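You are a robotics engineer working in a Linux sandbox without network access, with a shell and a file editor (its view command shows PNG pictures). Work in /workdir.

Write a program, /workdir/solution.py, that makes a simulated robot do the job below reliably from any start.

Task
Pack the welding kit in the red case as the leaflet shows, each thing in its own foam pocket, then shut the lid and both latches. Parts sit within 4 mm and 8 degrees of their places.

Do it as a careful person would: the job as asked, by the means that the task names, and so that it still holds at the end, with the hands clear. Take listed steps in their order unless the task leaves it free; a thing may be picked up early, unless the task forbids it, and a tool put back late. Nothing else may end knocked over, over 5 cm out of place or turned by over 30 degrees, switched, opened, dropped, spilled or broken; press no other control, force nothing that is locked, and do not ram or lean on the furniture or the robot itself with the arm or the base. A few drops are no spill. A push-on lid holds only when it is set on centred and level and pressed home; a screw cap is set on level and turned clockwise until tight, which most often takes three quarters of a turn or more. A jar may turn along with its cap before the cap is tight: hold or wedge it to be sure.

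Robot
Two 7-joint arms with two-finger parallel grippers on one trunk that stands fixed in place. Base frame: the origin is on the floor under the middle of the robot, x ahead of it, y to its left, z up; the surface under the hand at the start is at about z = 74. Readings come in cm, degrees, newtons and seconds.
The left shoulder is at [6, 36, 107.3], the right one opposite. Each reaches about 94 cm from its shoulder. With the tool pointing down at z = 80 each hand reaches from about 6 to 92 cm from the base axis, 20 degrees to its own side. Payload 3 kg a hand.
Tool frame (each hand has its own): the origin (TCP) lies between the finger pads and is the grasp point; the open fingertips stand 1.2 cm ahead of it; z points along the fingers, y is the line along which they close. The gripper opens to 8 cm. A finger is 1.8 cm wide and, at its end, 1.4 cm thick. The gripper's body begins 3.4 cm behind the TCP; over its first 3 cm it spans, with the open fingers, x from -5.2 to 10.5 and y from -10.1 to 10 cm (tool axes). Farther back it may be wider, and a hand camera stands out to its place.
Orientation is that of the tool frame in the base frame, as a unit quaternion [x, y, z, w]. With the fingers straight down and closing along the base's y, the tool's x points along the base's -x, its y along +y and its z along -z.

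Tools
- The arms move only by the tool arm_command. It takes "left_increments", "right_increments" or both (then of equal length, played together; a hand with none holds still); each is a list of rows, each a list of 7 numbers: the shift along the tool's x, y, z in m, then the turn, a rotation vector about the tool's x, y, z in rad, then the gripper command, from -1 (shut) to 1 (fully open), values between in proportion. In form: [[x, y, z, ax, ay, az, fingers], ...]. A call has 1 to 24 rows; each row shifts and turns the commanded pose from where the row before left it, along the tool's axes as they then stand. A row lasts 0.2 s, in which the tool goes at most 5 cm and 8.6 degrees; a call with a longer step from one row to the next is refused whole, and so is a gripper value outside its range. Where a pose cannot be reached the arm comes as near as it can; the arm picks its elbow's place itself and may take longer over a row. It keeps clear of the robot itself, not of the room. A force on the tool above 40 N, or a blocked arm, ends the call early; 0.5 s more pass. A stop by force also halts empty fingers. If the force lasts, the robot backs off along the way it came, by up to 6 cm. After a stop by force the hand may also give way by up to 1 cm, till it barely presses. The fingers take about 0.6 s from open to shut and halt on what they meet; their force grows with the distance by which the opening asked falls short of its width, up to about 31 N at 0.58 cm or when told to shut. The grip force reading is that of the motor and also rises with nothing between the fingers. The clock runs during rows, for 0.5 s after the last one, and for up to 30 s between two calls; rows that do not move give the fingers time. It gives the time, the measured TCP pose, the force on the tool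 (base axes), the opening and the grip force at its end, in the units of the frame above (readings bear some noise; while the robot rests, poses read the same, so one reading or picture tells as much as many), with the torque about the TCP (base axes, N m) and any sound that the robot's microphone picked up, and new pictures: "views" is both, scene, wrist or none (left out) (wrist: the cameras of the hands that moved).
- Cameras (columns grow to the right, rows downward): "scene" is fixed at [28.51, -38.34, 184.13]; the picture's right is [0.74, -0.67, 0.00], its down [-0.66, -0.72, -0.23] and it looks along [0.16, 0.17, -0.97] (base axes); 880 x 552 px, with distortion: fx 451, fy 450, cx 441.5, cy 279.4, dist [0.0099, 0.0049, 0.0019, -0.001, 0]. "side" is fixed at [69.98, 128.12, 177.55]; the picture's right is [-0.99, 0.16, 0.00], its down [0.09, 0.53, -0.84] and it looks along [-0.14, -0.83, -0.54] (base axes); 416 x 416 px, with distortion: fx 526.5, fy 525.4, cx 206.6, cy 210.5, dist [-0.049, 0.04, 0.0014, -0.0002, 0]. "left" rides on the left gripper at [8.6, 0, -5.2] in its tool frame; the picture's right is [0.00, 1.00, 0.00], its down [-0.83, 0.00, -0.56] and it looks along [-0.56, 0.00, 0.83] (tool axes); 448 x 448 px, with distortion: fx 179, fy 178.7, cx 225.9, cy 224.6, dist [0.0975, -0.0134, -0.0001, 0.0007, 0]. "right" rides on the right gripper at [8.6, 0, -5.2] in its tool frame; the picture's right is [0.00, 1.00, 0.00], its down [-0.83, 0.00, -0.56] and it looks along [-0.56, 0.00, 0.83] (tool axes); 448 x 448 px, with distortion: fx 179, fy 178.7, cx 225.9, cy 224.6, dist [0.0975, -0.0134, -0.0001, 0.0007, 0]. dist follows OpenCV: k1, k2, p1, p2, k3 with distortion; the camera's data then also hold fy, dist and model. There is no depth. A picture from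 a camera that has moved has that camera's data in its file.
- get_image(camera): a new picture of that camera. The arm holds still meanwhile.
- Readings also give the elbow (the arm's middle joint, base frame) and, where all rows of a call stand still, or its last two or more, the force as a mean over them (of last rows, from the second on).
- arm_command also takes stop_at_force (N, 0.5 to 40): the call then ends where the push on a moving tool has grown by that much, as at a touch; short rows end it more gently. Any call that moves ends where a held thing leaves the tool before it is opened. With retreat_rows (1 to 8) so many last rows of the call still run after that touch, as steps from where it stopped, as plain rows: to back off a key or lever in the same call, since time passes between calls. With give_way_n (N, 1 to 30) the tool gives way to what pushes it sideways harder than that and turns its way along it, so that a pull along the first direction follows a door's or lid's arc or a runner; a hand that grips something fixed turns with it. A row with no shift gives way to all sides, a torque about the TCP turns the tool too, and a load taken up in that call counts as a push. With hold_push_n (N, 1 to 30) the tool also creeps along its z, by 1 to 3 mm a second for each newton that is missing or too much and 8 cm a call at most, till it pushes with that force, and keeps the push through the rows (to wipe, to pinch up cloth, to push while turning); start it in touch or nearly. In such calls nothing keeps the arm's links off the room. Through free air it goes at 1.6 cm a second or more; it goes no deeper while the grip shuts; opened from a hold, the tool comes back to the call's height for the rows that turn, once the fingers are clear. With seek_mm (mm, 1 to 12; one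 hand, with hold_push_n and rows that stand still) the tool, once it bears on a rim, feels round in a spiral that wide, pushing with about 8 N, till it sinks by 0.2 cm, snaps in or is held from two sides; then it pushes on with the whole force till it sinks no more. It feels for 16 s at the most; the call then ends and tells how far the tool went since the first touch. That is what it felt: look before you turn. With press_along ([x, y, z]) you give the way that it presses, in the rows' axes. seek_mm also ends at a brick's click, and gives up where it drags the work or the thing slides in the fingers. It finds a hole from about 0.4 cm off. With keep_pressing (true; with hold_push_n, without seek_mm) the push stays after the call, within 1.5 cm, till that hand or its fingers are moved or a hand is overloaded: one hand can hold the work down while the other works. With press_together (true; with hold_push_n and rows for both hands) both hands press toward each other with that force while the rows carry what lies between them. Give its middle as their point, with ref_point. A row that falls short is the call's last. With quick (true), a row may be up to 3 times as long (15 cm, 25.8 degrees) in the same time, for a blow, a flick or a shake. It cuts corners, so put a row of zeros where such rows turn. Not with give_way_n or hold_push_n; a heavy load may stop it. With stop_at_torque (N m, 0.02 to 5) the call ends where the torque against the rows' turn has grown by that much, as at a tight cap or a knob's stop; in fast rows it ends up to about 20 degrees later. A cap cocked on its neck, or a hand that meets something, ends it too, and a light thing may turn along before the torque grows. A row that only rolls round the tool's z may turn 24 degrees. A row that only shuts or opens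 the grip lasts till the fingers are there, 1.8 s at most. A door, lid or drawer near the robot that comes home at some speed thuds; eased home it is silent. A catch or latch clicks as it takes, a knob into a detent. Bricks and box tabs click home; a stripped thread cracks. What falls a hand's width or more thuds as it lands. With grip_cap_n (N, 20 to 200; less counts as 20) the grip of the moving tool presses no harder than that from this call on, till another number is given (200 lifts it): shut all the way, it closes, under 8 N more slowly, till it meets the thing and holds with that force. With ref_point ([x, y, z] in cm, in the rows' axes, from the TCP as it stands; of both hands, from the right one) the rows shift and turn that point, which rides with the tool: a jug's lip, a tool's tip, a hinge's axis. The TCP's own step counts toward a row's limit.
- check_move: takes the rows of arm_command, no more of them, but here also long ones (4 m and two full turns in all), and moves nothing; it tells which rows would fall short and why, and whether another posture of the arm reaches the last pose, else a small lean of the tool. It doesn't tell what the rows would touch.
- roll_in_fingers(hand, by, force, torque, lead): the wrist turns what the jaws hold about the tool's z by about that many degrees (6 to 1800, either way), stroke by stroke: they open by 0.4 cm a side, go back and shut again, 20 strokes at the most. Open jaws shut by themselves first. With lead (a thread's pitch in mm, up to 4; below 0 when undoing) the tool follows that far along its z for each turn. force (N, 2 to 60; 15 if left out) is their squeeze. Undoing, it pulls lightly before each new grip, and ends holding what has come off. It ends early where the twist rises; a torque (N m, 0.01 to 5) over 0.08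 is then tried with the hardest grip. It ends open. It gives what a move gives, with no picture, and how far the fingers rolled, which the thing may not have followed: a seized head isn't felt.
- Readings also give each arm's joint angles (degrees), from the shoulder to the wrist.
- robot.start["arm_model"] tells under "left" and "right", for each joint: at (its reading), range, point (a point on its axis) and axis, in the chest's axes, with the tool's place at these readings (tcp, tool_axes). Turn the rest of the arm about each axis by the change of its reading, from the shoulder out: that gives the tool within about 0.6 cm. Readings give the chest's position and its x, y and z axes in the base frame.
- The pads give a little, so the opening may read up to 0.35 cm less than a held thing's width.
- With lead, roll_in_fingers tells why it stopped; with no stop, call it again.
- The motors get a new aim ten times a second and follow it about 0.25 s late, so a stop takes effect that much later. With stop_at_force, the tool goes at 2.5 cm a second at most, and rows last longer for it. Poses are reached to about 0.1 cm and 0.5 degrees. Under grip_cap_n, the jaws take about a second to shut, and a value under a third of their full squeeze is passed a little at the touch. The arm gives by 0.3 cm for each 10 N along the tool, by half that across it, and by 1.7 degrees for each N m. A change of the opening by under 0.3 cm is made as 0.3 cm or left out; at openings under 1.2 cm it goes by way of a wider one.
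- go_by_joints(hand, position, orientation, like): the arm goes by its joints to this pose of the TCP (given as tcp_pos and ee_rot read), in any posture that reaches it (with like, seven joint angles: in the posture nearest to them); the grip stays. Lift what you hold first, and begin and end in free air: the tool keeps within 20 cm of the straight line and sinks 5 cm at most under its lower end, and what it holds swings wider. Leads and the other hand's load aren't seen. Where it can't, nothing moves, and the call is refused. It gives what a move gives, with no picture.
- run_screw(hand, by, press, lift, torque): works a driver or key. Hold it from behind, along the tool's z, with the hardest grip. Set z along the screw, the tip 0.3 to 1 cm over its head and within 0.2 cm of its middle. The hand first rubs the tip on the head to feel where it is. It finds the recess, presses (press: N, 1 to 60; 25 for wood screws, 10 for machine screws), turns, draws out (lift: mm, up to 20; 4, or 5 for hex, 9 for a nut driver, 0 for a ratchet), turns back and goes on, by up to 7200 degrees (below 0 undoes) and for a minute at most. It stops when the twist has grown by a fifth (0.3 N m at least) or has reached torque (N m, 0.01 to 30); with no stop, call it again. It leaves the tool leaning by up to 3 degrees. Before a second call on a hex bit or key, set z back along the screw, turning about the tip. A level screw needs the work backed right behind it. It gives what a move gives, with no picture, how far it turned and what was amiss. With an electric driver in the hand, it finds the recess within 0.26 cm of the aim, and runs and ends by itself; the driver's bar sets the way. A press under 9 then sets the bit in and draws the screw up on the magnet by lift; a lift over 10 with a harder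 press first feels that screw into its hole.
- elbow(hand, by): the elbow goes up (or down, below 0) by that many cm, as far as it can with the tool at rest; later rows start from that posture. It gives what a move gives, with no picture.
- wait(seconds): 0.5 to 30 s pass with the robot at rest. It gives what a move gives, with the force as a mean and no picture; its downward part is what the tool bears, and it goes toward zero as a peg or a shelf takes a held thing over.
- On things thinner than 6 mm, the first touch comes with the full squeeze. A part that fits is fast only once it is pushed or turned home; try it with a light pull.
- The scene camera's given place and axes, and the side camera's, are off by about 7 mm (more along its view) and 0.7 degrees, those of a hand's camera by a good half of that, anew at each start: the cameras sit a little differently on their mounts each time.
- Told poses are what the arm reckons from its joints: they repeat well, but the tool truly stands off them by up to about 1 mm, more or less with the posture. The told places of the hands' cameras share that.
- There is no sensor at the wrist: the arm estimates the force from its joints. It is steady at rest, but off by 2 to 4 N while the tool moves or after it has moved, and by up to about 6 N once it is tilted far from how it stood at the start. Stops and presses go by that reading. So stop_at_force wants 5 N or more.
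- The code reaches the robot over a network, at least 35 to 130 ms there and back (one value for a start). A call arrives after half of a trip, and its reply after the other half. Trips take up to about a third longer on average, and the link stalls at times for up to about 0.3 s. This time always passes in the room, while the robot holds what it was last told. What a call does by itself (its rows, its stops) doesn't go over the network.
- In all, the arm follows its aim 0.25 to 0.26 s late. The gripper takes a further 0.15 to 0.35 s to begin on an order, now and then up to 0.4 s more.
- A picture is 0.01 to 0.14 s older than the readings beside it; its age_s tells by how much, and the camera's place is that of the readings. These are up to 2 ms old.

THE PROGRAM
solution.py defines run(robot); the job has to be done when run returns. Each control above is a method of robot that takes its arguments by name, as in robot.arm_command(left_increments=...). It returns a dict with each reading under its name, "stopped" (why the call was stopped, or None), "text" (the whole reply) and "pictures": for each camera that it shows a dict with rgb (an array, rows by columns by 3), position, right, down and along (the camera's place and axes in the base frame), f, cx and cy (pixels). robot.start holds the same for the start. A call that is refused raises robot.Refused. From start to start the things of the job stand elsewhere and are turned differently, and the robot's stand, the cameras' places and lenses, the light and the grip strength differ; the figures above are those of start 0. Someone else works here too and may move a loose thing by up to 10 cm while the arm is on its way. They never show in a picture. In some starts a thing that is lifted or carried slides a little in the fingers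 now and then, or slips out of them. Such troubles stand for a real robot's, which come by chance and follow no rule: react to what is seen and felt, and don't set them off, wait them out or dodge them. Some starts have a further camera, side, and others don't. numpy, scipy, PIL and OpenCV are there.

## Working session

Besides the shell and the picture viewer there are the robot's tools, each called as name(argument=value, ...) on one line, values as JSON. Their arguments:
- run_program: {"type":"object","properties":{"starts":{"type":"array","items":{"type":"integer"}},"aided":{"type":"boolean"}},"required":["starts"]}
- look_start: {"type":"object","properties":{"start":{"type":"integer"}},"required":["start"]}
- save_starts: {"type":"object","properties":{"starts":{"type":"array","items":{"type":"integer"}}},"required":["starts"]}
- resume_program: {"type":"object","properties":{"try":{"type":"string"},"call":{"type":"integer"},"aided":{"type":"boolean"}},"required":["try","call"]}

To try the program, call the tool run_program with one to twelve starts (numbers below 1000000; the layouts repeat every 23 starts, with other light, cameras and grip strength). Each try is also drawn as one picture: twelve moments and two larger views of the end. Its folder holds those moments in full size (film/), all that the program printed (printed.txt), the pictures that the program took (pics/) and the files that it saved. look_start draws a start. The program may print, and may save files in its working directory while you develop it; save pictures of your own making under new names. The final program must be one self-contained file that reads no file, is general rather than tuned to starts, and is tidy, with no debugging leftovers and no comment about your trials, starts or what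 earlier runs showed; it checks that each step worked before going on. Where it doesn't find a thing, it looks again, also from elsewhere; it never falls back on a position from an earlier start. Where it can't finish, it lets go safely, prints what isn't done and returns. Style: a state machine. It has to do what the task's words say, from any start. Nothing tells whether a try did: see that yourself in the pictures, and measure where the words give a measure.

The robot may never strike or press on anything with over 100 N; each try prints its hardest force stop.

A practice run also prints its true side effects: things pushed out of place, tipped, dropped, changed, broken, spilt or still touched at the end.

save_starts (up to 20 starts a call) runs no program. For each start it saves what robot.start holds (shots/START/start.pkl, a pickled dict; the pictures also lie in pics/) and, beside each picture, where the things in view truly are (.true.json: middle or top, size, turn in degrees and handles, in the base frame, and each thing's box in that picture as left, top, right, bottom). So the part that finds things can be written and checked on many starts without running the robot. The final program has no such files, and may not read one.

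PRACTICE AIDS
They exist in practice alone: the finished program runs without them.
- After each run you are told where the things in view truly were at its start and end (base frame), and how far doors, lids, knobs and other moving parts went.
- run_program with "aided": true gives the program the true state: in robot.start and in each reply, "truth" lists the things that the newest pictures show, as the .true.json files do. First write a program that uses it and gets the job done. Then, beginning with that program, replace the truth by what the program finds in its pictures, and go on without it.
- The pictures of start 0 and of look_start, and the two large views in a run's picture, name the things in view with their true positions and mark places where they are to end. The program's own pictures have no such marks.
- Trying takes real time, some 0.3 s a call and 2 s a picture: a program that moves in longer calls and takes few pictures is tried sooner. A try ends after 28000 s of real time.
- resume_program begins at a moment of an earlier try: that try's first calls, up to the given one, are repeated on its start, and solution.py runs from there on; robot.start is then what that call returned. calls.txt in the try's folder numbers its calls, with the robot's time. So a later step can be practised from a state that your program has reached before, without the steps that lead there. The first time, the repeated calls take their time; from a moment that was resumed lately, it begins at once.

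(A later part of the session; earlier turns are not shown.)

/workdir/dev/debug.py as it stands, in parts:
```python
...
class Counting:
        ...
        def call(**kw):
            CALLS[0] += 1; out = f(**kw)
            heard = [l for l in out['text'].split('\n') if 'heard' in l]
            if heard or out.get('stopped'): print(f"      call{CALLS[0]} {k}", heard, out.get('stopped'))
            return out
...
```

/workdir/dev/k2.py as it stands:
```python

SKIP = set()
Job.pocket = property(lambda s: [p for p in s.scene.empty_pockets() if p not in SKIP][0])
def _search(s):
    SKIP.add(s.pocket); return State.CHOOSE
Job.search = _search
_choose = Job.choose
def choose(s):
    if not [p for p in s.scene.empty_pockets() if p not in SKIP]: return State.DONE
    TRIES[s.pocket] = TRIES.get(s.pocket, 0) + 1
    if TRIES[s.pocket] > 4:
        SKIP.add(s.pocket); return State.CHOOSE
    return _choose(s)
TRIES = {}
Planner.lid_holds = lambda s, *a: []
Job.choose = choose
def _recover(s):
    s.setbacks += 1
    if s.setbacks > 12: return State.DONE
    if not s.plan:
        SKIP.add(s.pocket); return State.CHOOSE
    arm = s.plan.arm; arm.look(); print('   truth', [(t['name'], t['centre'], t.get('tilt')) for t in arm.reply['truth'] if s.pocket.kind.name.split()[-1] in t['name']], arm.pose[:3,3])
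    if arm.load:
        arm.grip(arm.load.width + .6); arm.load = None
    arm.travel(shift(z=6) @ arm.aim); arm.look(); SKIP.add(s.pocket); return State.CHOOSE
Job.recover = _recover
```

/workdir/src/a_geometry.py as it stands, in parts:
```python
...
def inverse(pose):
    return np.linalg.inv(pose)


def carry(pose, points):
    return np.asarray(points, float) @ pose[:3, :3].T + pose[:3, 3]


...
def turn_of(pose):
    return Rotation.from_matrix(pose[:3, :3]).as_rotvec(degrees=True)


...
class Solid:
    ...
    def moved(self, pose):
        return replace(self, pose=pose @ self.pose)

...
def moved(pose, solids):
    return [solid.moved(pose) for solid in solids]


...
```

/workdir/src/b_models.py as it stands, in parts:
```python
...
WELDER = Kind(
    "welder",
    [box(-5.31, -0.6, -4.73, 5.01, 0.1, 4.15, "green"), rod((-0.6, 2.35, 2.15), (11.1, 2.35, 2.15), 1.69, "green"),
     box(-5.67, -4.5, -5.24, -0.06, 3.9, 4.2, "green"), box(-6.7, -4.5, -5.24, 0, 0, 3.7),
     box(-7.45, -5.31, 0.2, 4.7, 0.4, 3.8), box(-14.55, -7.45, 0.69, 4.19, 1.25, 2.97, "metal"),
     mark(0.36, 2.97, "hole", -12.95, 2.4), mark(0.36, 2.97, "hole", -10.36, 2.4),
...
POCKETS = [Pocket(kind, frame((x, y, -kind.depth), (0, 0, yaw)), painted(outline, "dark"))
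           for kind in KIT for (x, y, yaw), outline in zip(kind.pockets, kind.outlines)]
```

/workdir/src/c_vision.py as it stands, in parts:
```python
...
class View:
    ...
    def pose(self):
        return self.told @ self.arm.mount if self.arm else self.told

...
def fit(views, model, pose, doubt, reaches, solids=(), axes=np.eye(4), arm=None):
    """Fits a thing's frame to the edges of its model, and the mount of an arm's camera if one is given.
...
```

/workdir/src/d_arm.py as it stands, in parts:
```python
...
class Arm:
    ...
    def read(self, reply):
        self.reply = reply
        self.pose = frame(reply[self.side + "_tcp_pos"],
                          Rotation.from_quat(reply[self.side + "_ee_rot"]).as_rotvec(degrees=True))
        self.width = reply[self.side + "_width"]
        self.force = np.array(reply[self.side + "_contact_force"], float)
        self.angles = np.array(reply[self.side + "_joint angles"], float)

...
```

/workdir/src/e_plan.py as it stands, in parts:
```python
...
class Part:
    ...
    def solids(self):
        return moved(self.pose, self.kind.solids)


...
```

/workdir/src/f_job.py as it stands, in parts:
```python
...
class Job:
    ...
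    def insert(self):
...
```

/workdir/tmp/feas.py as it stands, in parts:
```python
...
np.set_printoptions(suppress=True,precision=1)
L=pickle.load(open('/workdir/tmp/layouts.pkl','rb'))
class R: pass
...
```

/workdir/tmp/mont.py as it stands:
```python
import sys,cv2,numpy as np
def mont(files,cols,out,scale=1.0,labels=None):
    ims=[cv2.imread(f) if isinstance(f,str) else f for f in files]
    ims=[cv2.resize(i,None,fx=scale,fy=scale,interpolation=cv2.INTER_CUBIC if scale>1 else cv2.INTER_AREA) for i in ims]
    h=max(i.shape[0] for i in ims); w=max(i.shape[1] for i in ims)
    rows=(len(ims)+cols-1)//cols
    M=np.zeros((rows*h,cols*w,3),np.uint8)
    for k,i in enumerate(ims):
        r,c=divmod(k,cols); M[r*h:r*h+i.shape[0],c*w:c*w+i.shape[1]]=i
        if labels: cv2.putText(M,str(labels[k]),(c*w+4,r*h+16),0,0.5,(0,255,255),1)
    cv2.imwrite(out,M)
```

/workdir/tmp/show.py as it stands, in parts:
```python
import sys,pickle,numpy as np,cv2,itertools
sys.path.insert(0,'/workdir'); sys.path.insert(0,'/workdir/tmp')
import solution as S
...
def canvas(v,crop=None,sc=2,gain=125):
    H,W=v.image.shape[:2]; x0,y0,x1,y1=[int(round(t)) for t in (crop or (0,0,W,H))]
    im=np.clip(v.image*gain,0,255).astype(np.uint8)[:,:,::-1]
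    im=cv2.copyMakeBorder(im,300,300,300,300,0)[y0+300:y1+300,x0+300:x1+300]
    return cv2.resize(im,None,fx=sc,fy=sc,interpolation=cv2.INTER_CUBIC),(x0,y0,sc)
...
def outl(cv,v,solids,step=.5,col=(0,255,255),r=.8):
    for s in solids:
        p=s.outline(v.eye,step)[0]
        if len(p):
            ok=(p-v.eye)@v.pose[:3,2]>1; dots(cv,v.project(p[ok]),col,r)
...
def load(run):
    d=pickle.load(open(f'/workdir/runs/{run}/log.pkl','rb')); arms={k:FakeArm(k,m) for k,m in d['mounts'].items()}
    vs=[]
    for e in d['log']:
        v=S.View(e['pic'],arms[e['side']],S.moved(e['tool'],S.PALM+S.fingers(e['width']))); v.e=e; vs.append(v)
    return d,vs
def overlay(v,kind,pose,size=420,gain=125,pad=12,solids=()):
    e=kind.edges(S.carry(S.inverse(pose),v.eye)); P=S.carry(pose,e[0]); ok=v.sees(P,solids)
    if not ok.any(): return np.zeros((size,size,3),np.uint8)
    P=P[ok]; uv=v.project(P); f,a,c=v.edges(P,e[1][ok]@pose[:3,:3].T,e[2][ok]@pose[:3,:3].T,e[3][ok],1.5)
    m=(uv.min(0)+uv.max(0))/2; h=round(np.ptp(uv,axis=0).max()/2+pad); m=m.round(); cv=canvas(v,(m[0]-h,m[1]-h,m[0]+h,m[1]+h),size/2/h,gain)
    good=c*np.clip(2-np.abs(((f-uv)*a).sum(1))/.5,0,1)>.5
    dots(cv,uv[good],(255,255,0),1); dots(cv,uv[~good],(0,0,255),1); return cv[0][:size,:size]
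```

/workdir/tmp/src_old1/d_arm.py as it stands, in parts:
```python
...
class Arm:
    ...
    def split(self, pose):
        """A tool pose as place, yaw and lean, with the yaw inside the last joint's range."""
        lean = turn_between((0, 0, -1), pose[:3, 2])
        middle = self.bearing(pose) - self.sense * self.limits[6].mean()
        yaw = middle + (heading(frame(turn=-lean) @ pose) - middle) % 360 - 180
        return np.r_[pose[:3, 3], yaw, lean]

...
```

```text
mounts [(array([ 0.1 , -0.03, -0.2 ]), array([-0.41,  0.16,  0.07])), (array([ 0.27, -0.37,  0.13]), array([-0.13, -0.05,  0.36]))]

start 110: the program ran to its end; ended at 643 s after 335 calls; force stops 0; side effects: none; picture: runs/015_start110/film.png
truly, at the start (base frame, cm): finished welder with tied flex middle [48.2, -61.0, 76.9], turned 2.0 degrees; small cup die middle [67.7, 18.6, 75.5], turned 152.0 degrees; small nose die middle [32.6, -20.4, 75.7], turned -147.0 degrees; medium cup die middle [39.8, 1.4, 75.6], turned 173.0 degrees; medium nose die middle [33.0, -1.5, 75.8], turned -143.0 degrees; large cup die middle [48.6, 5.9, 75.7], turned -108.0 degrees; large nose die middle [65.9, 0.7, 75.9], turned 39.0 degrees; die bolt middle [46.1, 20.4, 75.6], turned -125.0 degrees; die bolt middle [72.1, -2.8, 75.6], turned 77.0 degrees; die bolt middle [58.4, 19.5, 75.6], turned -67.0 degrees; white trial coupler middle [60.9, 11.9, 75.7], turned 177.0 degrees; white trial coupler middle [51.2, 14.4, 75.7], turned -7.0 degrees; blue stand foot middle [38.2, 19.6, 75.1], turned 18.0 degrees; blue stand foot middle [77.7, 10.9, 75.1], turned 97.0 degrees; yellow tape measure middle [47.8, -49.9, 75.3], turned -118.0 degrees; pipe marker middle [70.0, -58.3,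 74.7], turned 75.0 degrees
truly, at the end (base frame, cm): finished welder with tied flex middle [57.0, -20.7, 77.5], turned -90.0 degrees; small cup die middle [48.3, -8.3, 76.1], turned 46.0 degrees; small nose die middle [42.8, -8.2, 76.3], turned -153.0 degrees; medium cup die middle [39.8, 1.4, 75.6], turned 173.0 degrees; medium nose die middle [42.9, -13.5, 76.4], turned -145.0 degrees; large cup die middle [48.6, 5.9, 75.7], turned -108.0 degrees; large nose die middle [43.0, -19.6, 76.5], turned 72.0 degrees; die bolt middle [53.7, -39.1, 76.2], turned 179.0 degrees; die bolt middle [72.1, -2.8, 75.6], turned 77.0 degrees; die bolt middle [53.7, -36.7, 76.2], turned -66.0 degrees; white trial coupler middle [54.5, -7.9, 76.3], turned -119.0 degrees; white trial coupler middle [54.4, -11.9, 76.3], turned -86.0 degrees; blue stand foot middle [49.6, -32.4, 76.3], turned -90.0 degrees; blue stand foot middle [77.6, 10.9, 75.1], turned 97.0 degrees; yellow tape measure middle [59.2, -39.1, 76.3], turned -92.0 degrees; pipe marker middle [46.0, -25.1, 76.2], turned -90.0 degrees
   #89 load 0.88 n34 d[-0.09 -0.09 -0.01] r[-0.2  0.  -0. ]
   #89 case 1.00 n333 d[ 0.02 -0.    0.01] r[-0. -0. -0.] z76.21
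   mouth d[ 0.03  0.02 -0.  ] r[0.2 0.1 0.2] F[-1.1  0.1 -0.9] w1.43 q[ 14.  19.   1. 149.   0.  12.  14.] ()
   down d[ 0.02 -0.    0.58] r[0.2 0.1 0.2] F[-1.6  0.4 -1.1] w1.43 q[ 14.  20.   1. 149.   0.  11.  14.] (False,)
[572s cpu64 call296] CHECK 
   #91 check 0.85 n56 d[ 0.02 -0.09  0.06] r[ 2.2  2.6 -0.4] z75.57
[573s cpu64 call297] CHOOSE 
[573s cpu65 call297] INSPECT stand foot [-13.3  43.6] right yaw18 slant0 skew0 open3.2 lid105.0
   #92 inspect 0.99 n47 d[ 0.01 -0.05 -0.  ] r[-0.  0.  0.] z73.99
[578s cpu65 call300] PICK stand foot [-13.2  43.6] right yaw18 slant0 skew0 open3.2 lid105.0
   #93 hover 0.94 n111 d[ 0.01 -0.   -0.04] r[-0.   0.  -0.1] z73.94
   #94 load 0.90 n54 d[-0.04 -0.04 -0.01] r[-0.   0.  -0.1]
[590s cpu65 call307] CARRY 
[590s cpu66 call307] INSERT 
   #95 load 0.93 n52 d[-0.15  0.04  0.05] r[ 0.3  0.1 -0.1]
   #95 case 0.99 n138 d[ 0.02 -0.    0.01] r[ 0.   0.  -0.1] z76.22
   mouth d[ 0.01  0.01 -0.02] r[0.  0.1 0.1] F[ 0.9  0.4 -1.2] w1.98 q[  1.  17.  -0. 148.   0.  14.  90.] ()
      call314 arm_command [] stopped in row 16 (right hand): the force on the tool changed by as much as was asked; the commanded pose now lies on the row's line, as far along as the tool got
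   down d[ 0.01 -0.01 -0.04] r[0.  0.1 0.1] F[ 0.8 -0.5 -0.2] w1.98 q[  1.  20.  -0. 148.   0.  13.  90.] (True,)
[606s cpu66 call316] CHECK 
   #97 check 0.91 n56 d[ 0.02 -0.04 -0.01] r[0.8 0.6 0. ] z75.21
[607s cpu66 call317] CHOOSE 
[607s cpu66 call317] INSPECT stand foot [26.3 34.9] left yaw-83 slant0 skew0 open3.2 lid105.0
   #98 inspect 0.97 n52 d[-0.03 -0.   -0.  ] r[0.  0.  0.1] z73.97
[618s cpu67 call323] PICK stand foot [26.3 34.9] left yaw-83 slant0 skew0 open3.2 lid105.0
   #99 hover 0.96 n116 d[-0.01 -0.01 -0.02] r[0.  0.  0.1] z73.94
   #100 load 0.91 n44 d[-0.02 -0.06 -0.03] r[ 0.  0. -0.]
[633s cpu67 call331] CARRY 
[633s cpu67 call331] INSERT 
INSERT: the left arm has no clear way
[633s cpu72 call331] RECOVER 
   truth [('blue stand foot', [49.6, -32.4, 76.3], 0), ('blue stand foot', [77.6, 10.9, 80.3], 0)] [77.62 10.89 81.82]
[643s cpu72 call335] CHOOSE 
CHOOSE: the key cannot be reached
[643s cpu73 call335] RECOVER 
[643s cpu73 call335] CHOOSE woodenblo(-10,39,0) key(22,-22,16) bolt(21,21)
mounts [(array([ 0.44,  0.09, -0.27]), array([ 0.35,  0.06, -0.28])), (array([0.04, 0.28, 0.03]), array([ 0.21,  0.66, -0.1 ]))]

start 111: the program ran to its end; ended at 514 s after 278 calls; force stops 0; side effects: none; picture: runs/015_start111/film.png
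truly, at the start (base frame, cm): finished welder with tied flex middle [51.2, -49.4, 76.9], turned 176.0 degrees; small cup die middle [55.4, 29.3, 75.5], turned 89.0 degrees; small nose die middle [34.8, -11.0, 75.7], turned -53.0 degrees; medium cup die middle [37.5, 14.6, 75.6], turned -12.0 degrees; medium nose die middle [52.2, 22.3, 75.8], turned 30.0 degrees; large cup die middle [57.3, 12.7, 75.7], turned -78.0 degrees; large nose die middle [36.5, 29.3, 75.9], turned 80.0 degrees; die bolt middle [63.9, 14.3, 75.6], turned -82.0 degrees; die bolt middle [36.0, -6.5, 75.6], turned 91.0 degrees; die bolt middle [76.3, 10.8, 75.6], turned 38.0 degrees; white trial coupler middle [44.2, 17.5, 75.7], turned 32.0 degrees; white trial coupler middle [67.9, 7.3, 75.7], turned -154.0 degrees; blue stand foot middle [68.8, 25.6, 75.1], turned 175.0 degrees; blue stand foot middle [75.3, -4.9, 75.1], turned 0.0 degrees; yellow tape measure middle [35.9, -38.8, 75.3], turned -82.0 degrees; pipe marker middle [75.6, -25.8, 74.7], turned 6.0 degrees
truly, at the end (base frame, cm): finished welder with tied flex middle [57.0, -10.5, 77.5], turned -90.0 degrees; small cup die middle [55.4, 29.3, 75.5], turned 89.0 degrees; small nose die middle [42.9, 1.9, 76.3], turned -62.0 degrees; medium cup die middle [48.2, -3.5, 76.2], turned -11.0 degrees; medium nose die middle [43.0, -3.5, 76.4], turned 36.0 degrees; large cup die middle [48.3, -9.6, 76.3], turned -79.0 degrees; large nose die middle [42.9, -9.6, 76.5], turned 80.0 degrees; die bolt middle [53.7, -29.0, 76.2], turned -112.0 degrees; die bolt middle [53.7, -26.9, 76.2], turned 93.0 degrees; die bolt middle [76.3, 10.8, 75.6], turned 38.0 degrees; white trial coupler middle [54.5, 1.6, 77.1], turned -69.0 degrees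; white trial coupler middle [67.9, 7.3, 75.7], turned -154.0 degrees; blue stand foot middle [49.5, -22.3, 76.3], turned -91.0 degrees; blue stand foot middle [75.3, -4.9, 75.1], turned 0.0 degrees; yellow tape measure middle [35.9, -38.8, 75.3], turned -82.0 degrees; pipe marker middle [75.6, -25.8, 74.7], turned 6.0 degrees
   mouth d[-0.05 -0.04 -0.01] r[ 0.1  0.  -0.1] F[-0.2  0.2  0.6] w1.2 q[  9.  20.  -1. 140.   1.  19.  68.] ()
      call251 arm_command [] stopped in row 22 (right hand): the force on the tool changed by as much as was asked; the commanded pose now lies on the row's line, as far along as the tool got
   down d[ 0.    0.01 -0.01] r[ 0.1  0.  -0.1] F[ 1.3 -1.5  1.1] w1.2 q[  9.  24.  -1. 139.   1.  17.  68.] (True,)
[467s cpu54 call253] CHECK 
   #80 check 0.62 n62 d[ 0.02 -0.   -0.18] r[ 0.3  1.1 -0. ] z74.37
[468s cpu54 call254] CHOOSE 
[468s cpu54 call254] SEARCH 
[468s cpu54 call254] CHOOSE woodenblo(-10,39,0) standfoot(17,40,-5) key(19,-34,28) coupler(16,21)
[468s cpu54 call254] SEARCH 
[468s cpu54 call254] CHOOSE woodenblo(-10,39,0) standfoot(17,40,-5) key(19,-34,28) coupler(16,21)
[468s cpu54 call254] SEARCH 
[468s cpu54 call254] CHOOSE woodenblo(-10,39,0) standfoot(17,40,-5) key(19,-34,28) coupler(16,21)
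[468s cpu57 call254] INSPECT stand foot [17.4 39.6] left yaw-165 slant15 skew20 open4.0 lid105.0
   #81 inspect 1.00 n48 d[ 0.03 -0.06 -0.  ] r[-0. -0.  0.] z73.97
[480s cpu57 call259] PICK stand foot [17.4 39.6] left yaw-165 slant15 skew20 open4.0 lid105.0
   #82 hover 0.81 n112 d[ 0.   -0.   -0.03] r[-0. -0. -0.] z73.94
   #83 load 0.58 n54 d[0.02 0.02 0.09] r[ 0.  -0.  -0.6]
[491s cpu57 call266] CARRY 
[491s cpu57 call266] INSERT 
   #84 load 0.99 n45 d[0.02 0.11 0.  ] r[0.4 0.  0.3]
   #84 case 1.00 n283 d[ 0.19 -0.04  0.05] r[ 0.  -0.1  0.2] z76.21
   mouth d[0.   0.04 0.04] r[-0.1  0.1 -0.3] F[-2.5  0.8  0.5] w1.96 q[ 57.  72.  -1.  42.  -7.  79. -32.] ()
      call274 arm_command [] stopped in row 8 (left hand): the force on the tool changed by as much as was asked; the commanded pose now lies on the row's line, as far along as the tool got
   down d[0.03 0.03 0.89] r[ 0.   0.1 -0.3] F[-1.5 -0.7  3.6] w1.96 q[ 57.  73.  -1.  40.  -7.  79. -32.] (True,)
INSERT: the stand foot does not go in
[509s cpu60 call274] RECOVER 
   truth [('blue stand foot', [49.6, -22.2, 77.3], 1), ('blue stand foot', [75.3, -4.9, 75.1], 0)] [ 49.6  -25.46  79.07]
[514s cpu60 call278] CHOOSE 
[514s cpu60 call278] SEARCH 
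[514s cpu60 call278] CHOOSE woodenblo(-10,39,0) key(19,-34,28) coupler(16,21)
CHOOSE: the key cannot be reached
[514s cpu65 call278] RECOVER 
[514s cpu65 call278] CHOOSE woodenblo(-10,39,0) key(19,-34,28) coupler(16,21)
mounts [(array([ 0.27, -0.32, -0.57]), array([-0.22, -0.18,  0.11])), (array([-0.22,  0.14, -0.8 ]), array([-0.46, -0.18, -0.14]))]
```

```bash
cd /workdir
for s in $(seq 100 111); do echo "== $s"; grep -n "^[A-Z_]*: \|heard\|left the tool\|truth \|no look" runs/015_start$s/printed.txt | cut -c1-170 | grep -v 'key cannot\|truth \[(.blue'; grep -m1 'CHOOSE w' runs/015_start$s/printed.txt | cut -d']' -f2- | sed 's/standfoot/ft/g; s/woodenblo[^ ]*//; s/tapemeasu/tape/' ; done
```

```text
== 100
23:PICK: the right arm did not get through (stopped in row 11 (right hand): the force on the tool changed by as much as was asked; the commanded pose now lies on the row'
25:   truth [('finished welder with tied flex', [51.8, -55.3, 76.9], 0)] [ 55.44 -54.57  79.24]
206:INSERT: the stand foot does not go in
 CHOOSE welder(-5,-37,-178)  tape(-13,-24,-87) ft(23,30,37) ft(3,25,27) key(21,-32,11) marker(-3,-25,-65) coupler(15,41) coupler(6,34) largenose(5,41) smallnose(13,33) smallcupd(-14,45) mediumnos(-5,45) bolt(-16,4) bolt(-17,29) bolt(-17,8)
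== 101
23:PICK: the right arm did not get through (stopped in row 11 (right hand): the force on the tool changed by as much as was asked; the commanded pose now lies on the row'
25:   truth [('finished welder with tied flex', [66.5, -50.1, 76.9], 0)] [ 62.84 -50.34  79.2 ]
136:INSERT: the bolt does not go in
138:   truth [('die bolt', [43.8, -31.2, 77.8], 1), ('die bolt', [43.6, -29.1, 76.2], 0), ('die bolt', [43.7, -26.8, 76.2], 0)] [ 43.75 -31.16  79.48]
181:INSERT: the stand foot does not go in
 CHOOSE welder(25,-36,-5)  tape(-7,-34,145) ft(20,44,105) marker(-3,-26,74) coupler(-1,38) coupler(-17,46) smallnose(14,30) mediumnos(-17,22) bolt(9,41) bolt(-3,33) bolt(-4,45)
== 102
23:PICK: the right arm did not get through (stopped in row 11 (right hand): the force on the tool changed by as much as was asked; the commanded pose now lies on the row'
25:   truth [('finished welder with tied flex', [53.1, -39.5, 76.9], 0)] [ 56.37 -37.55  79.21]
39:INSERT: the small cup die does not go in
41:   truth [('small cup die', [53.4, 6.8, 77.6], 0), ('small nose die', [38.2, 11.3, 75.7], 0), ('medium cup die', [42.6, 35.6, 75.6], 0), ('medium nose die', [73.8, 9.5
132:INSERT: the coupler does not go in
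134:   truth [('white trial coupler', [59.5, 6.9, 76.3], 0), ('white trial coupler', [59.6, 3.1, 77.9], 0)] [59.67  3.1  79.1 ]
167:INSPECT: the left arm has no clear way
169:   truth [('die bolt', [58.7, -21.9, 76.2], 0), ('die bolt', [70.1, 20.8, 75.6], 0), ('die bolt', [58.7, -24.0, 76.2], 0)] [ 58.67 -24.13  83.73]
207:INSERT: the stand foot does not go in
 CHOOSE welder(-3,-30,-161)  tape(21,-33,112) ft(-15,31,166) coupler(15,41) coupler(-17,38) mediumcup(-14,45) largenose(2,38) smallcupd(5,26) largecupd(-1,31) smallnose(-18,20) bolt(-1,25) bolt(14,30) bolt(-12,50)
== 103
145:INSERT: the coupler does not go in
147:   truth [('white trial coupler', [59.5, -3.0, 76.3], 0), ('white trial coupler', [59.6, -6.7, 77.8], 0)] [59.59 -6.8  79.09]
 CHOOSE welder(-1,-36,178)  tape(-14,-25,-81) ft(1,34,96) key(19,-14,-89) marker(7,-26,-83) coupler(22,33) coupler(2,26) largenose(14,36) largecupd(13,26) mediumcup(-16,26) smallnose(-17,7) mediumnos(-6,25) bolt(-20,25) bolt(5,31) bolt(-17,35)
== 104
45:INSERT: the small cup die does not go in
47:   truth [('small cup die', [43.2, 6.7, 76.8], 0), ('small nose die', [46.6, 26.8, 75.7], 0), ('medium cup die', [65.9, 2.7, 75.6], 0), ('medium nose die', [29.5, 14.8
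133:INSERT: the coupler does not go in
135:   truth [('white trial coupler', [49.5, 3.0, 77.9], 0), ('white trial coupler', [49.5, 6.9, 76.3], 0)] [49.53  3.25 79.42]
 CHOOSE welder(2,-36,177)  tape(-18,-16,-111) ft(8,29,117) ft(17,36,84) marker(9,-24,-104) coupler(7,44) coupler(22,46) largecupd(-18,6) mediumnos(-17,24) smallnose(0,36) smallcupd(0,27) largenose(-17,32) bolt(4,36) bolt(-7,25) bolt(-17,42)
== 105
23:PICK: the right arm did not get through (stopped in row 11 (right hand): the force on the tool changed by as much as was asked; the commanded pose now lies on the row'
25:   truth [('finished welder with tied flex', [48.9, -65.1, 76.9], 0)] [ 52.37 -64.23  79.2 ]
161:INSERT: the bolt does not go in
163:   truth [('die bolt', [48.7, -44.0, 76.2], 0), ('die bolt', [48.7, -41.9, 76.2], 0), ('die bolt', [48.5, -46.2, 77.8], 1)] [ 48.54 -46.17  79.49]
193:INSERT: the stand foot does not go in
 CHOOSE welder(2,-36,-177)  tape(-4,-25,-100) ft(5,27,49) key(20,-28,0) coupler(21,34) coupler(20,23) mediumcup(-14,25) mediumnos(2,37) largenose(30,30) smallnose(-17,3) bolt(-5,23) bolt(-5,34) bolt(-18,34)
== 106
173:PICK: the right arm did not get through (stopped in row 12 (right hand): the force on the tool changed by as much as was asked; the commanded pose now lies on the row
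175:   truth [('pipe marker', [42.8, -31.4, 74.7], 0)] [ 39.72 -31.79  75.56]
189:INSERT: the stand foot does not go in
 CHOOSE welder(-4,-34,-180)  tape(-14,-24,179) ft(-3,22,7) marker(-7,-23,96) coupler(-13,33) coupler(-17,38) smallnose(-4,30) mediumnos(-17,7) largenose(-13,24) mediumcup(5,36) bolt(7,30) bolt(-12,45)
== 107
23:PICK: the right arm did not get through (stopped in row 11 (right hand): the force on the tool changed by as much as was asked; the commanded pose now lies on the row'
25:   truth [('finished welder with tied flex', [56.2, -37.4, 76.9], 0)] [ 59.96 -37.08  79.23]
176:INSERT: the bolt does not go in
178:   truth [('die bolt', [58.7, -21.7, 76.2], 0), ('die bolt', [58.5, -26.2, 77.8], 1), ('die bolt', [58.6, -24.1, 76.2], 0)] [ 58.51 -26.1   79.73]
 CHOOSE welder(0,-29,175)  tape(-18,10,74) ft(8,28,37) marker(-18,-5,-12) coupler(-10,44) coupler(-17,29) smallnose(17,44) mediumnos(18,29) mediumcup(7,36) largecupd(0,27) largenose(-8,23) bolt(-16,45) bolt(5,44) bolt(-7,50)
== 108
159:CHOOSE: the marker cannot be reached
169:INSERT: the left arm has no clear way
 CHOOSE welder(-3,-34,173)  tape(-18,-17,167) ft(22,32,98) key(18,-30,-54) marker(22,-15,-58) coupler(9,42) coupler(-16,30) mediumnos(-19,6) smallnose(-10,26) bolt(-10,46) bolt(18,41) bolt(11,33)
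== 109
45:INSERT: the small cup die does not go in
47:   truth [('small cup die', [43.2, 6.9, 77.6], 2), ('small nose die', [30.6, 17.4, 75.7], 0), ('medium cup die', [29.2, 6.9, 75.6], 0), ('medium nose die', [29.9, 36.1
109:INSERT: the coupler does not go in
111:   truth [('white trial coupler', [49.5, 7.2, 77.9], 3), ('white trial coupler', [37.8, 22.3, 75.7], 0)] [49.46  7.06 79.1 ]
139:INSPECT: the left arm has no clear way
141:   truth [('die bolt', [64.4, 35.9, 75.6], 0), ('die bolt', [73.3, 22.3, 75.6], 0), ('die bolt', [48.7, -21.7, 76.2], 0)] [ 48.75 -21.78  83.73]
144:INSPECT: the left arm has no clear way
146:   truth [('die bolt', [64.4, 35.9, 75.6], 0), ('die bolt', [73.3, 22.3, 75.6], 0), ('die bolt', [48.7, -21.7, 76.2], 0)] [ 48.81 -21.74  89.76]
155:PICK: the right arm did not get through (stopped in row 12 (right hand): the force on the tool changed by as much as was asked; the commanded pose now lies on the row
157:   truth [('pipe marker', [49.1, -32.2, 74.7], 0)] [ 49.03 -32.17  75.54]
 CHOOSE welder(-4,-36,179)  key(24,-28,-10) marker(2,-23,105) coupler(11,39) coupler(-9,31) largenose(2,27) smallcupd(3,37) mediumnos(-17,45) smallnose(-16,27) bolt(18,45) bolt(-18,11) bolt(27,31)
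== 110
157:CHOOSE: the bolt cannot be reached
210:INSERT: the left arm has no clear way
 CHOOSE welder(-3,-37,2)  tape(-4,-26,-119) ft(26,35,97) ft(-13,44,18) key(22,-22,16) marker(18,-34,74) coupler(9,36) coupler(0,38) largenose(14,25) smallcupd(16,43) mediumnos(-19,23) smallnose(-19,4) bolt(7,43) bolt(-5,44) bolt(21,21)
== 111
122:INSERT: the coupler does not go in
124:   truth [('white trial coupler', [54.5, 2.2, 77.9], 0), ('white trial coupler', [67.9, 7.3, 75.7], 0)] [54.55  2.13 79.18]
176:INSERT: the stand foot does not go in
 CHOOSE welder(-1,-35,176)  ft(17,40,-5) key(19,-34,28) coupler(-7,32) coupler(16,21) mediumnos(1,36) largenose(-15,43) largecupd(6,27) smallnose(-17,3) mediumcup(-14,29) bolt(12,28) bolt(-16,8)
```

```bash
cd /workdir; cat > tmp/t17.py <<'E'
import sys; sys.path.insert(0,'/workdir/tmp')
from show import *
import collections,re
np.set_printoptions(suppress=True,precision=2,linewidth=190)
L=pickle.load(open('/workdir/tmp/layouts.pkl','rb'))
seat=collections.defaultdict(list); mouth=collections.defaultdict(list); slides=[]
for s in range(100,112):
    d,vs=load(f'015_start{s}'); c=L[s%23]['case']; o=np.array([round((c[0,3]-46.6)/5)*5+46.6,round((c[1,3]+9.05)/5)*5-9.05])
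    N=d['notes']; txt=open(f'runs/015_start{s}/printed.txt').read()
    for m in re.finditer(r'#(\d+) load \S+ \S+ d\[(.*?)\] r\[(.*?)\]\n   #\d+ case.*\n   mouth d\[(.*?)\].*\n(?:.*call.*\n)?   down d\[(.*?)\]',txt):
        n=int(m[1]); e=vs[n+1].e; kind=[k for k in S.KIT if k.name==e['load'][0]][0]; P=e['tool']@e['load'][1]
        ld=np.array(m[2].split(),float); lr=np.array(m[3].split(),float); dz=float(m[5].split()[2])
        if np.abs(ld).max()>.22 or np.abs(lr).max()>1.8: slides.append((s,kind.name,ld,lr))
        t=min(e['truth'],key=lambda t:np.linalg.norm(np.array(t['centre'])-S.carry(P,(0,0,1.6)))); pk=min([p for p in S.POCKETS if p.kind is kind],key=lambda p:np.linalg.norm(p.pose[:2,3]+o-P[:2,3]))
        err=np.array(t['centre'][:2])-o-pk.pose[:2,3]
        mouth[S.POCKETS.index(pk)].append(f"{e['side'][0]}{err[0]*10:+.1f}{err[1]*10:+.1f}{'X' if dz>kind.depth-.25 or (dz>.5 and kind.depth>1.3) else ''}")
    last={}
    for v in vs:
        for t in v.e['truth'] or []:
            for i,pk in enumerate(S.POCKETS):
                err=np.array(t['centre'][:2])-o-pk.pose[:2,3]
                if np.abs(err).max()<.4 and abs(t['centre'][2]-t['size'][2]/2-76.18+pk.kind.depth)<.15: last[i]=err
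    for i,e in last.items(): seat[i].append(e)
for i,pk in enumerate(S.POCKETS):
    if seat[i]: print(pk.kind.name[:10],len(seat[i]),np.mean(seat[i],0)*10,np.min(seat[i],0)*10,np.max(seat[i],0)*10,' '.join(mouth[i]))
print(slides)
E
python3 tmp/t17.py
cat > tmp/t18.py <<'E'
import sys; sys.path.insert(0,'/workdir/tmp')
from show import *
ims=[]
for s in (100,101,102,105):
    d,vs=load(f'015_start{s}'); n=[x for x in d['notes'] if x[1]=='hover'][0]; v=vs[n[0]+1]
    cv=canvas(v,(75,130,375,400),2,110); outl(cv,v,S.moved(n[2],S.WELDER.solids[:5]),.4); ims.append(cv[0])
mont(ims,2,'tmp/m.png',1)
E
python3 tmp/t18.py
```

```text
welder 7 [-1.71  0.13] [-2.  -1.3] [-1.   1.7] r-2.0+0.7 r-1.0-0.3 r-1.0-0.3 r-3.0-0.3 r-2.0+0.7 r-2.0-1.3 r-2.0+0.7
small cup  5 [-0.9  -0.15] [-1.7  -0.95] [-0.7   1.05] l-0.7+1.1 l+0.3+0.1X l-2.7-1.0X l-1.7+2.1X l-1.7-1.0
medium cup 6 [-0.87 -0.23] [-1.7 -0.9] [-0.7  0.1] l-1.7+0.1 l-0.7+0.1 r-0.7+0.1 l-0.7-0.9 l-0.7+0.1 l-1.7+0.1
large cup  4 [-0.7  -0.33] [-0.7  -0.83] [-0.7   0.17] l-0.7+1.2 l-0.7-0.8 l-0.7+0.2 l-0.7+0.2
small nose 12 [-1.03  0.18] [-1.7  0.1] [-0.7  1.1] l-0.7+0.1 l-1.7+0.1 l-0.7+0.1 r-0.7+0.1 l-0.7+0.1 l-0.7+0.1 l-1.7+0.1 l-1.7+0.1 l-0.7+0.1 r-0.7+0.1 l-1.7+0.1 r-0.7+0.1
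medium nos 11 [-0.7   0.24] [-1.7  -0.85] [0.3  1.15] l-0.7+0.2 l-1.7+0.2 l-0.7+0.2 r-1.7+0.2 l-1.7+0.2 r-0.7+0.2 l+0.3+0.2 r-0.7+0.2 r-0.7+0.2 r-0.7+0.2 l+0.3+0.2
large nose 10 [-0.6  -0.33] [-1.7  -0.83] [0.3  0.17] l-0.7-0.8 l-0.7-0.8 l-0.7+0.2 r-1.7-0.8 l-0.7+0.2 l-0.7-0.8 l-0.7+0.2 l-0.7+0.2 l-0.7+0.2 r-0.7+0.2
coupler 11 [-0.62 -0.05] [-1.8  -1.05] [0.2  0.95] l+0.2+1.0 l-0.8-0.0 l-0.8-1.0 l-0.8-0.0 l-0.8-1.0 l+0.2+0.9 r-0.8+0.9 l+0.2-0.0 l-1.8+1.0 l-0.8+2.0X l-0.8+0.9 l-0.8+2.0X
coupler 9 [-0.69 -0.44] [-1.8 -1. ] [0.2 0. ] l-0.8+0.0 r+0.2+0.0 l+0.2-1.0X l+0.2+1.0X l-0.8-2.0X r-1.8+1.0 l+0.2+0.0 l-2.8+0.0 l-1.8-1.0
bolt 12 [-0.93 -0.07] [-1.85 -1.65] [0.15 1.35] r-0.8+0.4 l-1.9+0.4 l-0.8-1.6 r-0.8-0.6 l-1.9-0.6 r-0.8-1.6 l-0.8-1.6 l-0.8+1.4 l-0.8-0.6 l+0.1+1.4 r-0.8+0.4 r-0.8-0.6
bolt 11 [-1.03 -0.17] [-1.85 -1.62] [0.15 1.38] r+0.1+0.4 l+0.1+0.4 l-0.8+0.4 r-0.8+1.4 l-0.8-1.6 r-0.8-0.6 r-1.9+0.4 l-1.9-0.6 r-1.9+0.4 r-1.9-0.6 r-0.8+0.4
bolt 7 [-0.56 -0.31] [-0.85 -1.6 ] [0.15 1.4 ] r-0.8+0.4 r+0.1+0.4X r-0.8+0.4 r-0.8+0.4 r-2.9+0.4X l-2.9+0.4X l-0.8+1.4
tape measu 10 [-0.85  0.3 ] [-1.95 -0.6 ] [0.05 1.4 ] r-1.0+0.4 r+0.1+0.4X r-1.0+0.4 r-1.0+0.4X l-0.9-0.6X r-0.9+0.4 l-2.0+0.4X r-1.0-0.6 r-0.9+0.4 r-0.9+0.4X
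marker 6 [-0.42  0.32] [-0.75 -0.85] [0.25 1.15] r-0.8+0.2X r+0.2+1.2X r-0.8+0.2X r-0.8+0.2X r-0.8+0.2X r+0.2-0.9X
stand foot 6 [-0.8  -0.13] [-1.8 -0.8] [0.2 0.2] l-2.8+0.2X l-1.8-0.8X l+0.2+0.2X r-0.8+0.2 l-0.8+1.2 r-1.8+0.2X l-0.8-0.8X l-1.8+0.2 r+0.2-0.8 l+0.2+1.2X
[(100, 'small cup die', array([-0.24,  0.07,  0.11]), array([-0. ,  0.3, -0. ])), (101, 'bolt', array([-0.04, -0.19,  0.  ]), array([ 2. , -0.1, -0. ])), (104, 'stand foot', array([-0.25, -0.04,  0.04]), array([-0.2,  0.5, -0.4])), (106, 'bolt', array([-0.05, -0.05,  0.02]), array([-2.4, -0.3, -0. ])), (107, 'tape measure', array([-0.27, -0.03,  0.08]), array([0.3, 0.1, 1. ])), (110, 'small cup die', array([-0.23, -0.13,  0.16]), array([ 0.1,  0.4, -0. ]))]
```

View /workdir/tmp/m.png

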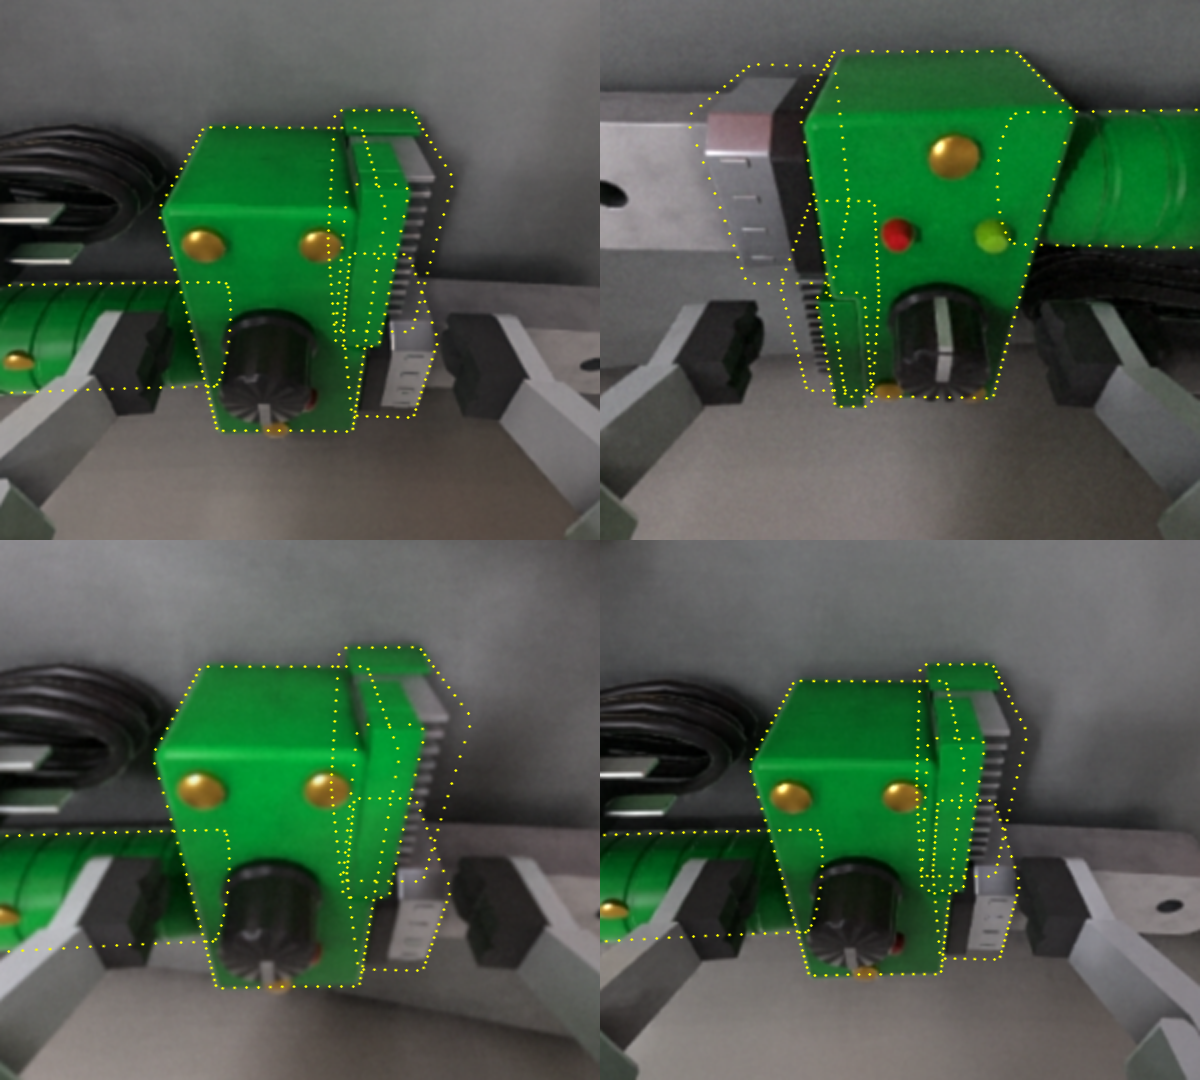

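```bash
cd /workdir; cat > tmp/t19.py <<'E'
import sys; sys.path.insert(0,'/workdir/tmp')
from show import *
np.set_printoptions(suppress=True,precision=2,linewidth=190)
def sh(a,b,box):
    x0,y0,x1,y1=box; A=a.image[y0:y1,x0:x1].mean(-1); B=b.image[y0:y1,x0-6:x1+6].mean(-1)
    r=cv2.matchTemplate(B,A,cv2.TM_CCOEFF_NORMED)[0]; k=int(np.clip(r.argmax(),1,11)); return k-6+(r[k+1]-r[k-1])/2/(2*r[k]-r[k-1]-r[k+1])
for s in (100,102,104):
    d,vs=load(f'015_start{s}'); N=[n for n in d['notes'] if n[1]=='load']; out=[]
    for a,b in zip(N[::2],N[1::2]):
        row=[]; kind=[k for k in S.KIT if k.name==a[3]][0]
        for k in (a[0],b[0],b[0]+1):
            v=vs[k]; P=v.e['tool']@vs[b[0]].e['load'][1]
            f=S.fit([v],kind.edges,P,(.02,.2,.02,.1,.1,.1),(5,3,2,1.5),axes=v.e['tool']); row.append((S.inverse(v.e['tool'])@f.pose)[1,3])
        out.append(f"{v.e['side'][0]} {kind.name[:6]} {np.array(row)*10}")
    print(s,' | '.join(out))
d,vs=load('015_start100'); N=[n for n in d['notes'] if n[1]=='load']; a=N[-4][0]
mont([canvas(vs[k],(130,230,320,400),3,110)[0] for k in (a,a+1,a+2,a+3)],2,'tmp/m.png',1)
E
python3 tmp/t19.py
```

```text
100 l small  [0.8  1.4  1.23] | l small  [0.73 0.7  0.53] | l medium [0.85 1.12 1.08] | l large  [0.92 0.77 1.08] | l couple [1.11 1.4  1.17] | l couple [1.57 1.93 1.9 ] | r bolt [-0.03  0.1  -0.11] | r bolt [-1.06 -1.33 -1.49] | r bolt [-0.33  0.76  1.26] | r tape m [-0.18 -0.07 -0.04] | r marker [-0.22 -0.26 -0.18] | l stand  [ 1.43 -0.18 -0.3 ] | l stand  [ 1.04 -0.51 -0.28]
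102 l small  [-0.91 -0.25 -0.15] | l medium [-0.71 -0.52 -0.54] | l large  [-0.58 -0.03  0.09] | l small  [-0.69 -0.67 -0.74] | l large  [-0.39 -0.79 -0.42] | l couple [-0.29 -0.41 -0.43] | l couple [-0.84  0.4   0.2 ] | l bolt [1.14 0.49 0.4 ] | l bolt [0.96 1.27 1.23] | r tape m [-0.3  -0.13  0.25] | l tape m [-0.1   0.53 -0.03]
104 r welder [-35.62 -35.76 -35.8 ] | l small  [-0.97 -0.09 -0.35] | l small  [-1.05 -1.3  -0.99] | r medium [0.27 0.29 0.36] | r large  [0.71 0.05 0.55] | l couple [-0.72 -0.45 -0.19] | l couple [0.15 0.5  0.14] | l bolt [-0.58 -0.69 -0.52] | l bolt [0.52 0.98 1.12] | r bolt [ 0.36 -0.21 -1.51] | l tape m [-0.75 -1.16 -1.02] | r marker [0.07 0.05 0.38] | l stand  [-0.47  0.21  0.02] | l stand  [ 0.2  -0.05 -0.27]
```

View /workdir/tmp/m.png

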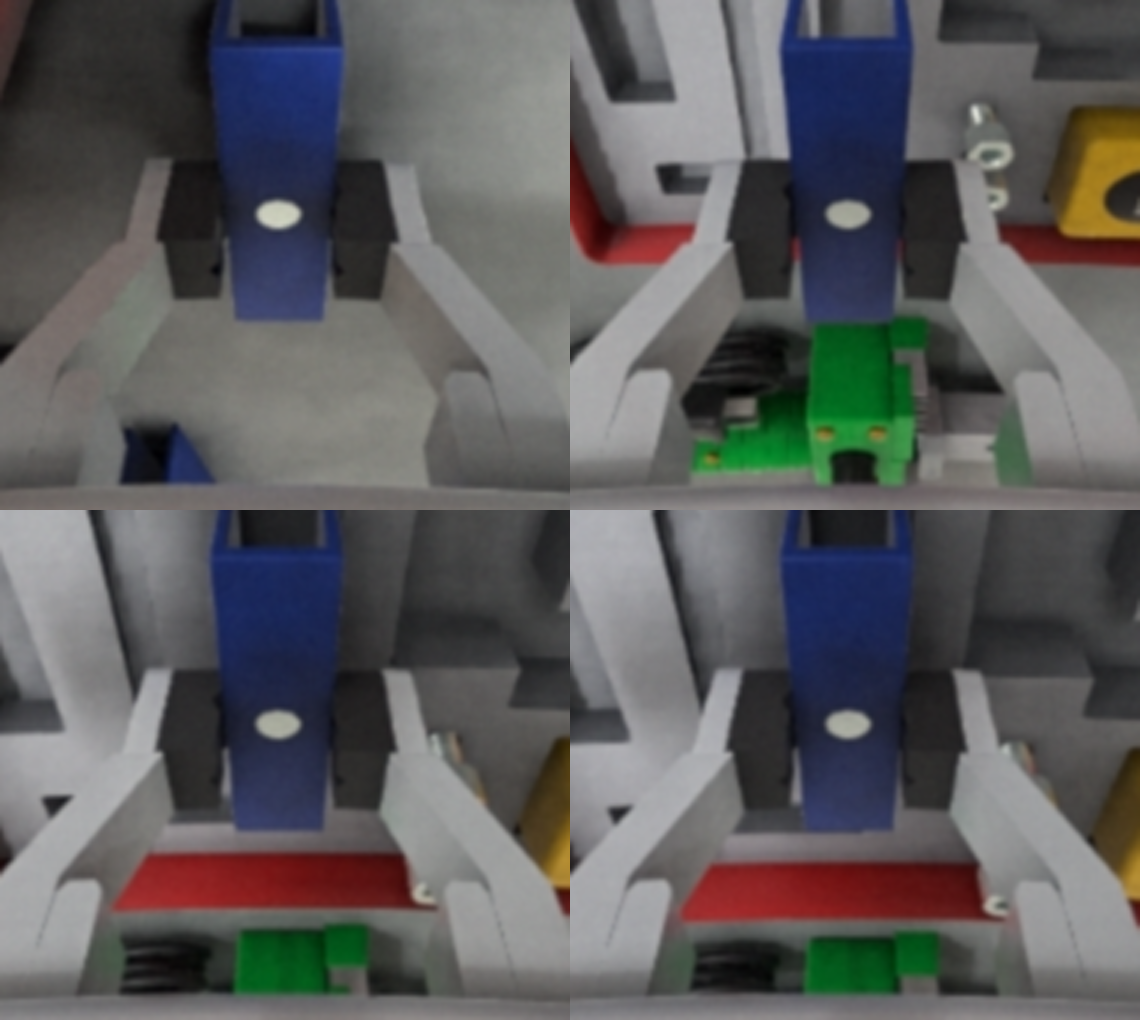

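```bash
cd /workdir; cat > tmp/t20.py <<'E'
import sys; sys.path.insert(0,'/workdir/tmp')
from show import *
np.set_printoptions(suppress=True,precision=3,linewidth=190)
d,vs=load('015_start100'); N=[n for n in d['notes'] if n[1]=='load']; a=N[-4][0]
print({k:x for k,x in vs[a].e['pic'].items() if k!='rgb'})
for side in ('left','right'):
    R=[S.inverse(v.e['tool'])@v.told for v in vs if v.e['side']==side]
    T=np.array([np.r_[r[:3,3],S.turn_of(S.inverse(R[0])@r)] for r in R]); print(side,T.mean(0),T.std(0))
for k in range(a-1,a+3):
    r=S.inverse(vs[k].e['tool'])@vs[k].told; print(r[:3,3],S.turn_of(S.inverse(R[0])@r))
P=vs[a+1].e['load'][1]
mont([overlay(vs[k],S.FOOT,vs[k].e['tool']@P,560,110) for k in (a,a+1)],2,'tmp/m.png',1)
E
python3 tmp/t20.py
```

```text
{'position': array([51.55,  1.81, 81.9 ]), 'right': array([-0.455,  0.89 ,  0.003]), 'down': array([0.738, 0.375, 0.561]), 'along': array([ 0.498,  0.258, -0.828]), 'f': 179.0, 'cx': 225.9, 'cy': 224.6, 'fy': 178.7, 'dist': array([ 0.098, -0.013, -0.   ,  0.001,  0.   ]), 'model': 'radial', 'age_s': 0.027}
left [ 8.69   0.049 -5.216 -0.009 -0.079  0.006] [0.042 0.059 0.016 0.035 0.052 0.036]
right [ 8.634 -0.042 -5.16  -0.033  0.019 -0.003] [0.039 0.021 0.014 0.041 0.035 0.043]
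[ 8.715  0.076 -5.217] [0.    0.026 0.028]
[ 8.694  0.101 -5.231] [ 0.01  -0.008 -0.074]
[ 8.7   -0.063 -5.24 ] [0.001 0.092 0.034]
[ 8.69  -0.073 -5.21 ] [-0.004  0.085  0.05 ]
```

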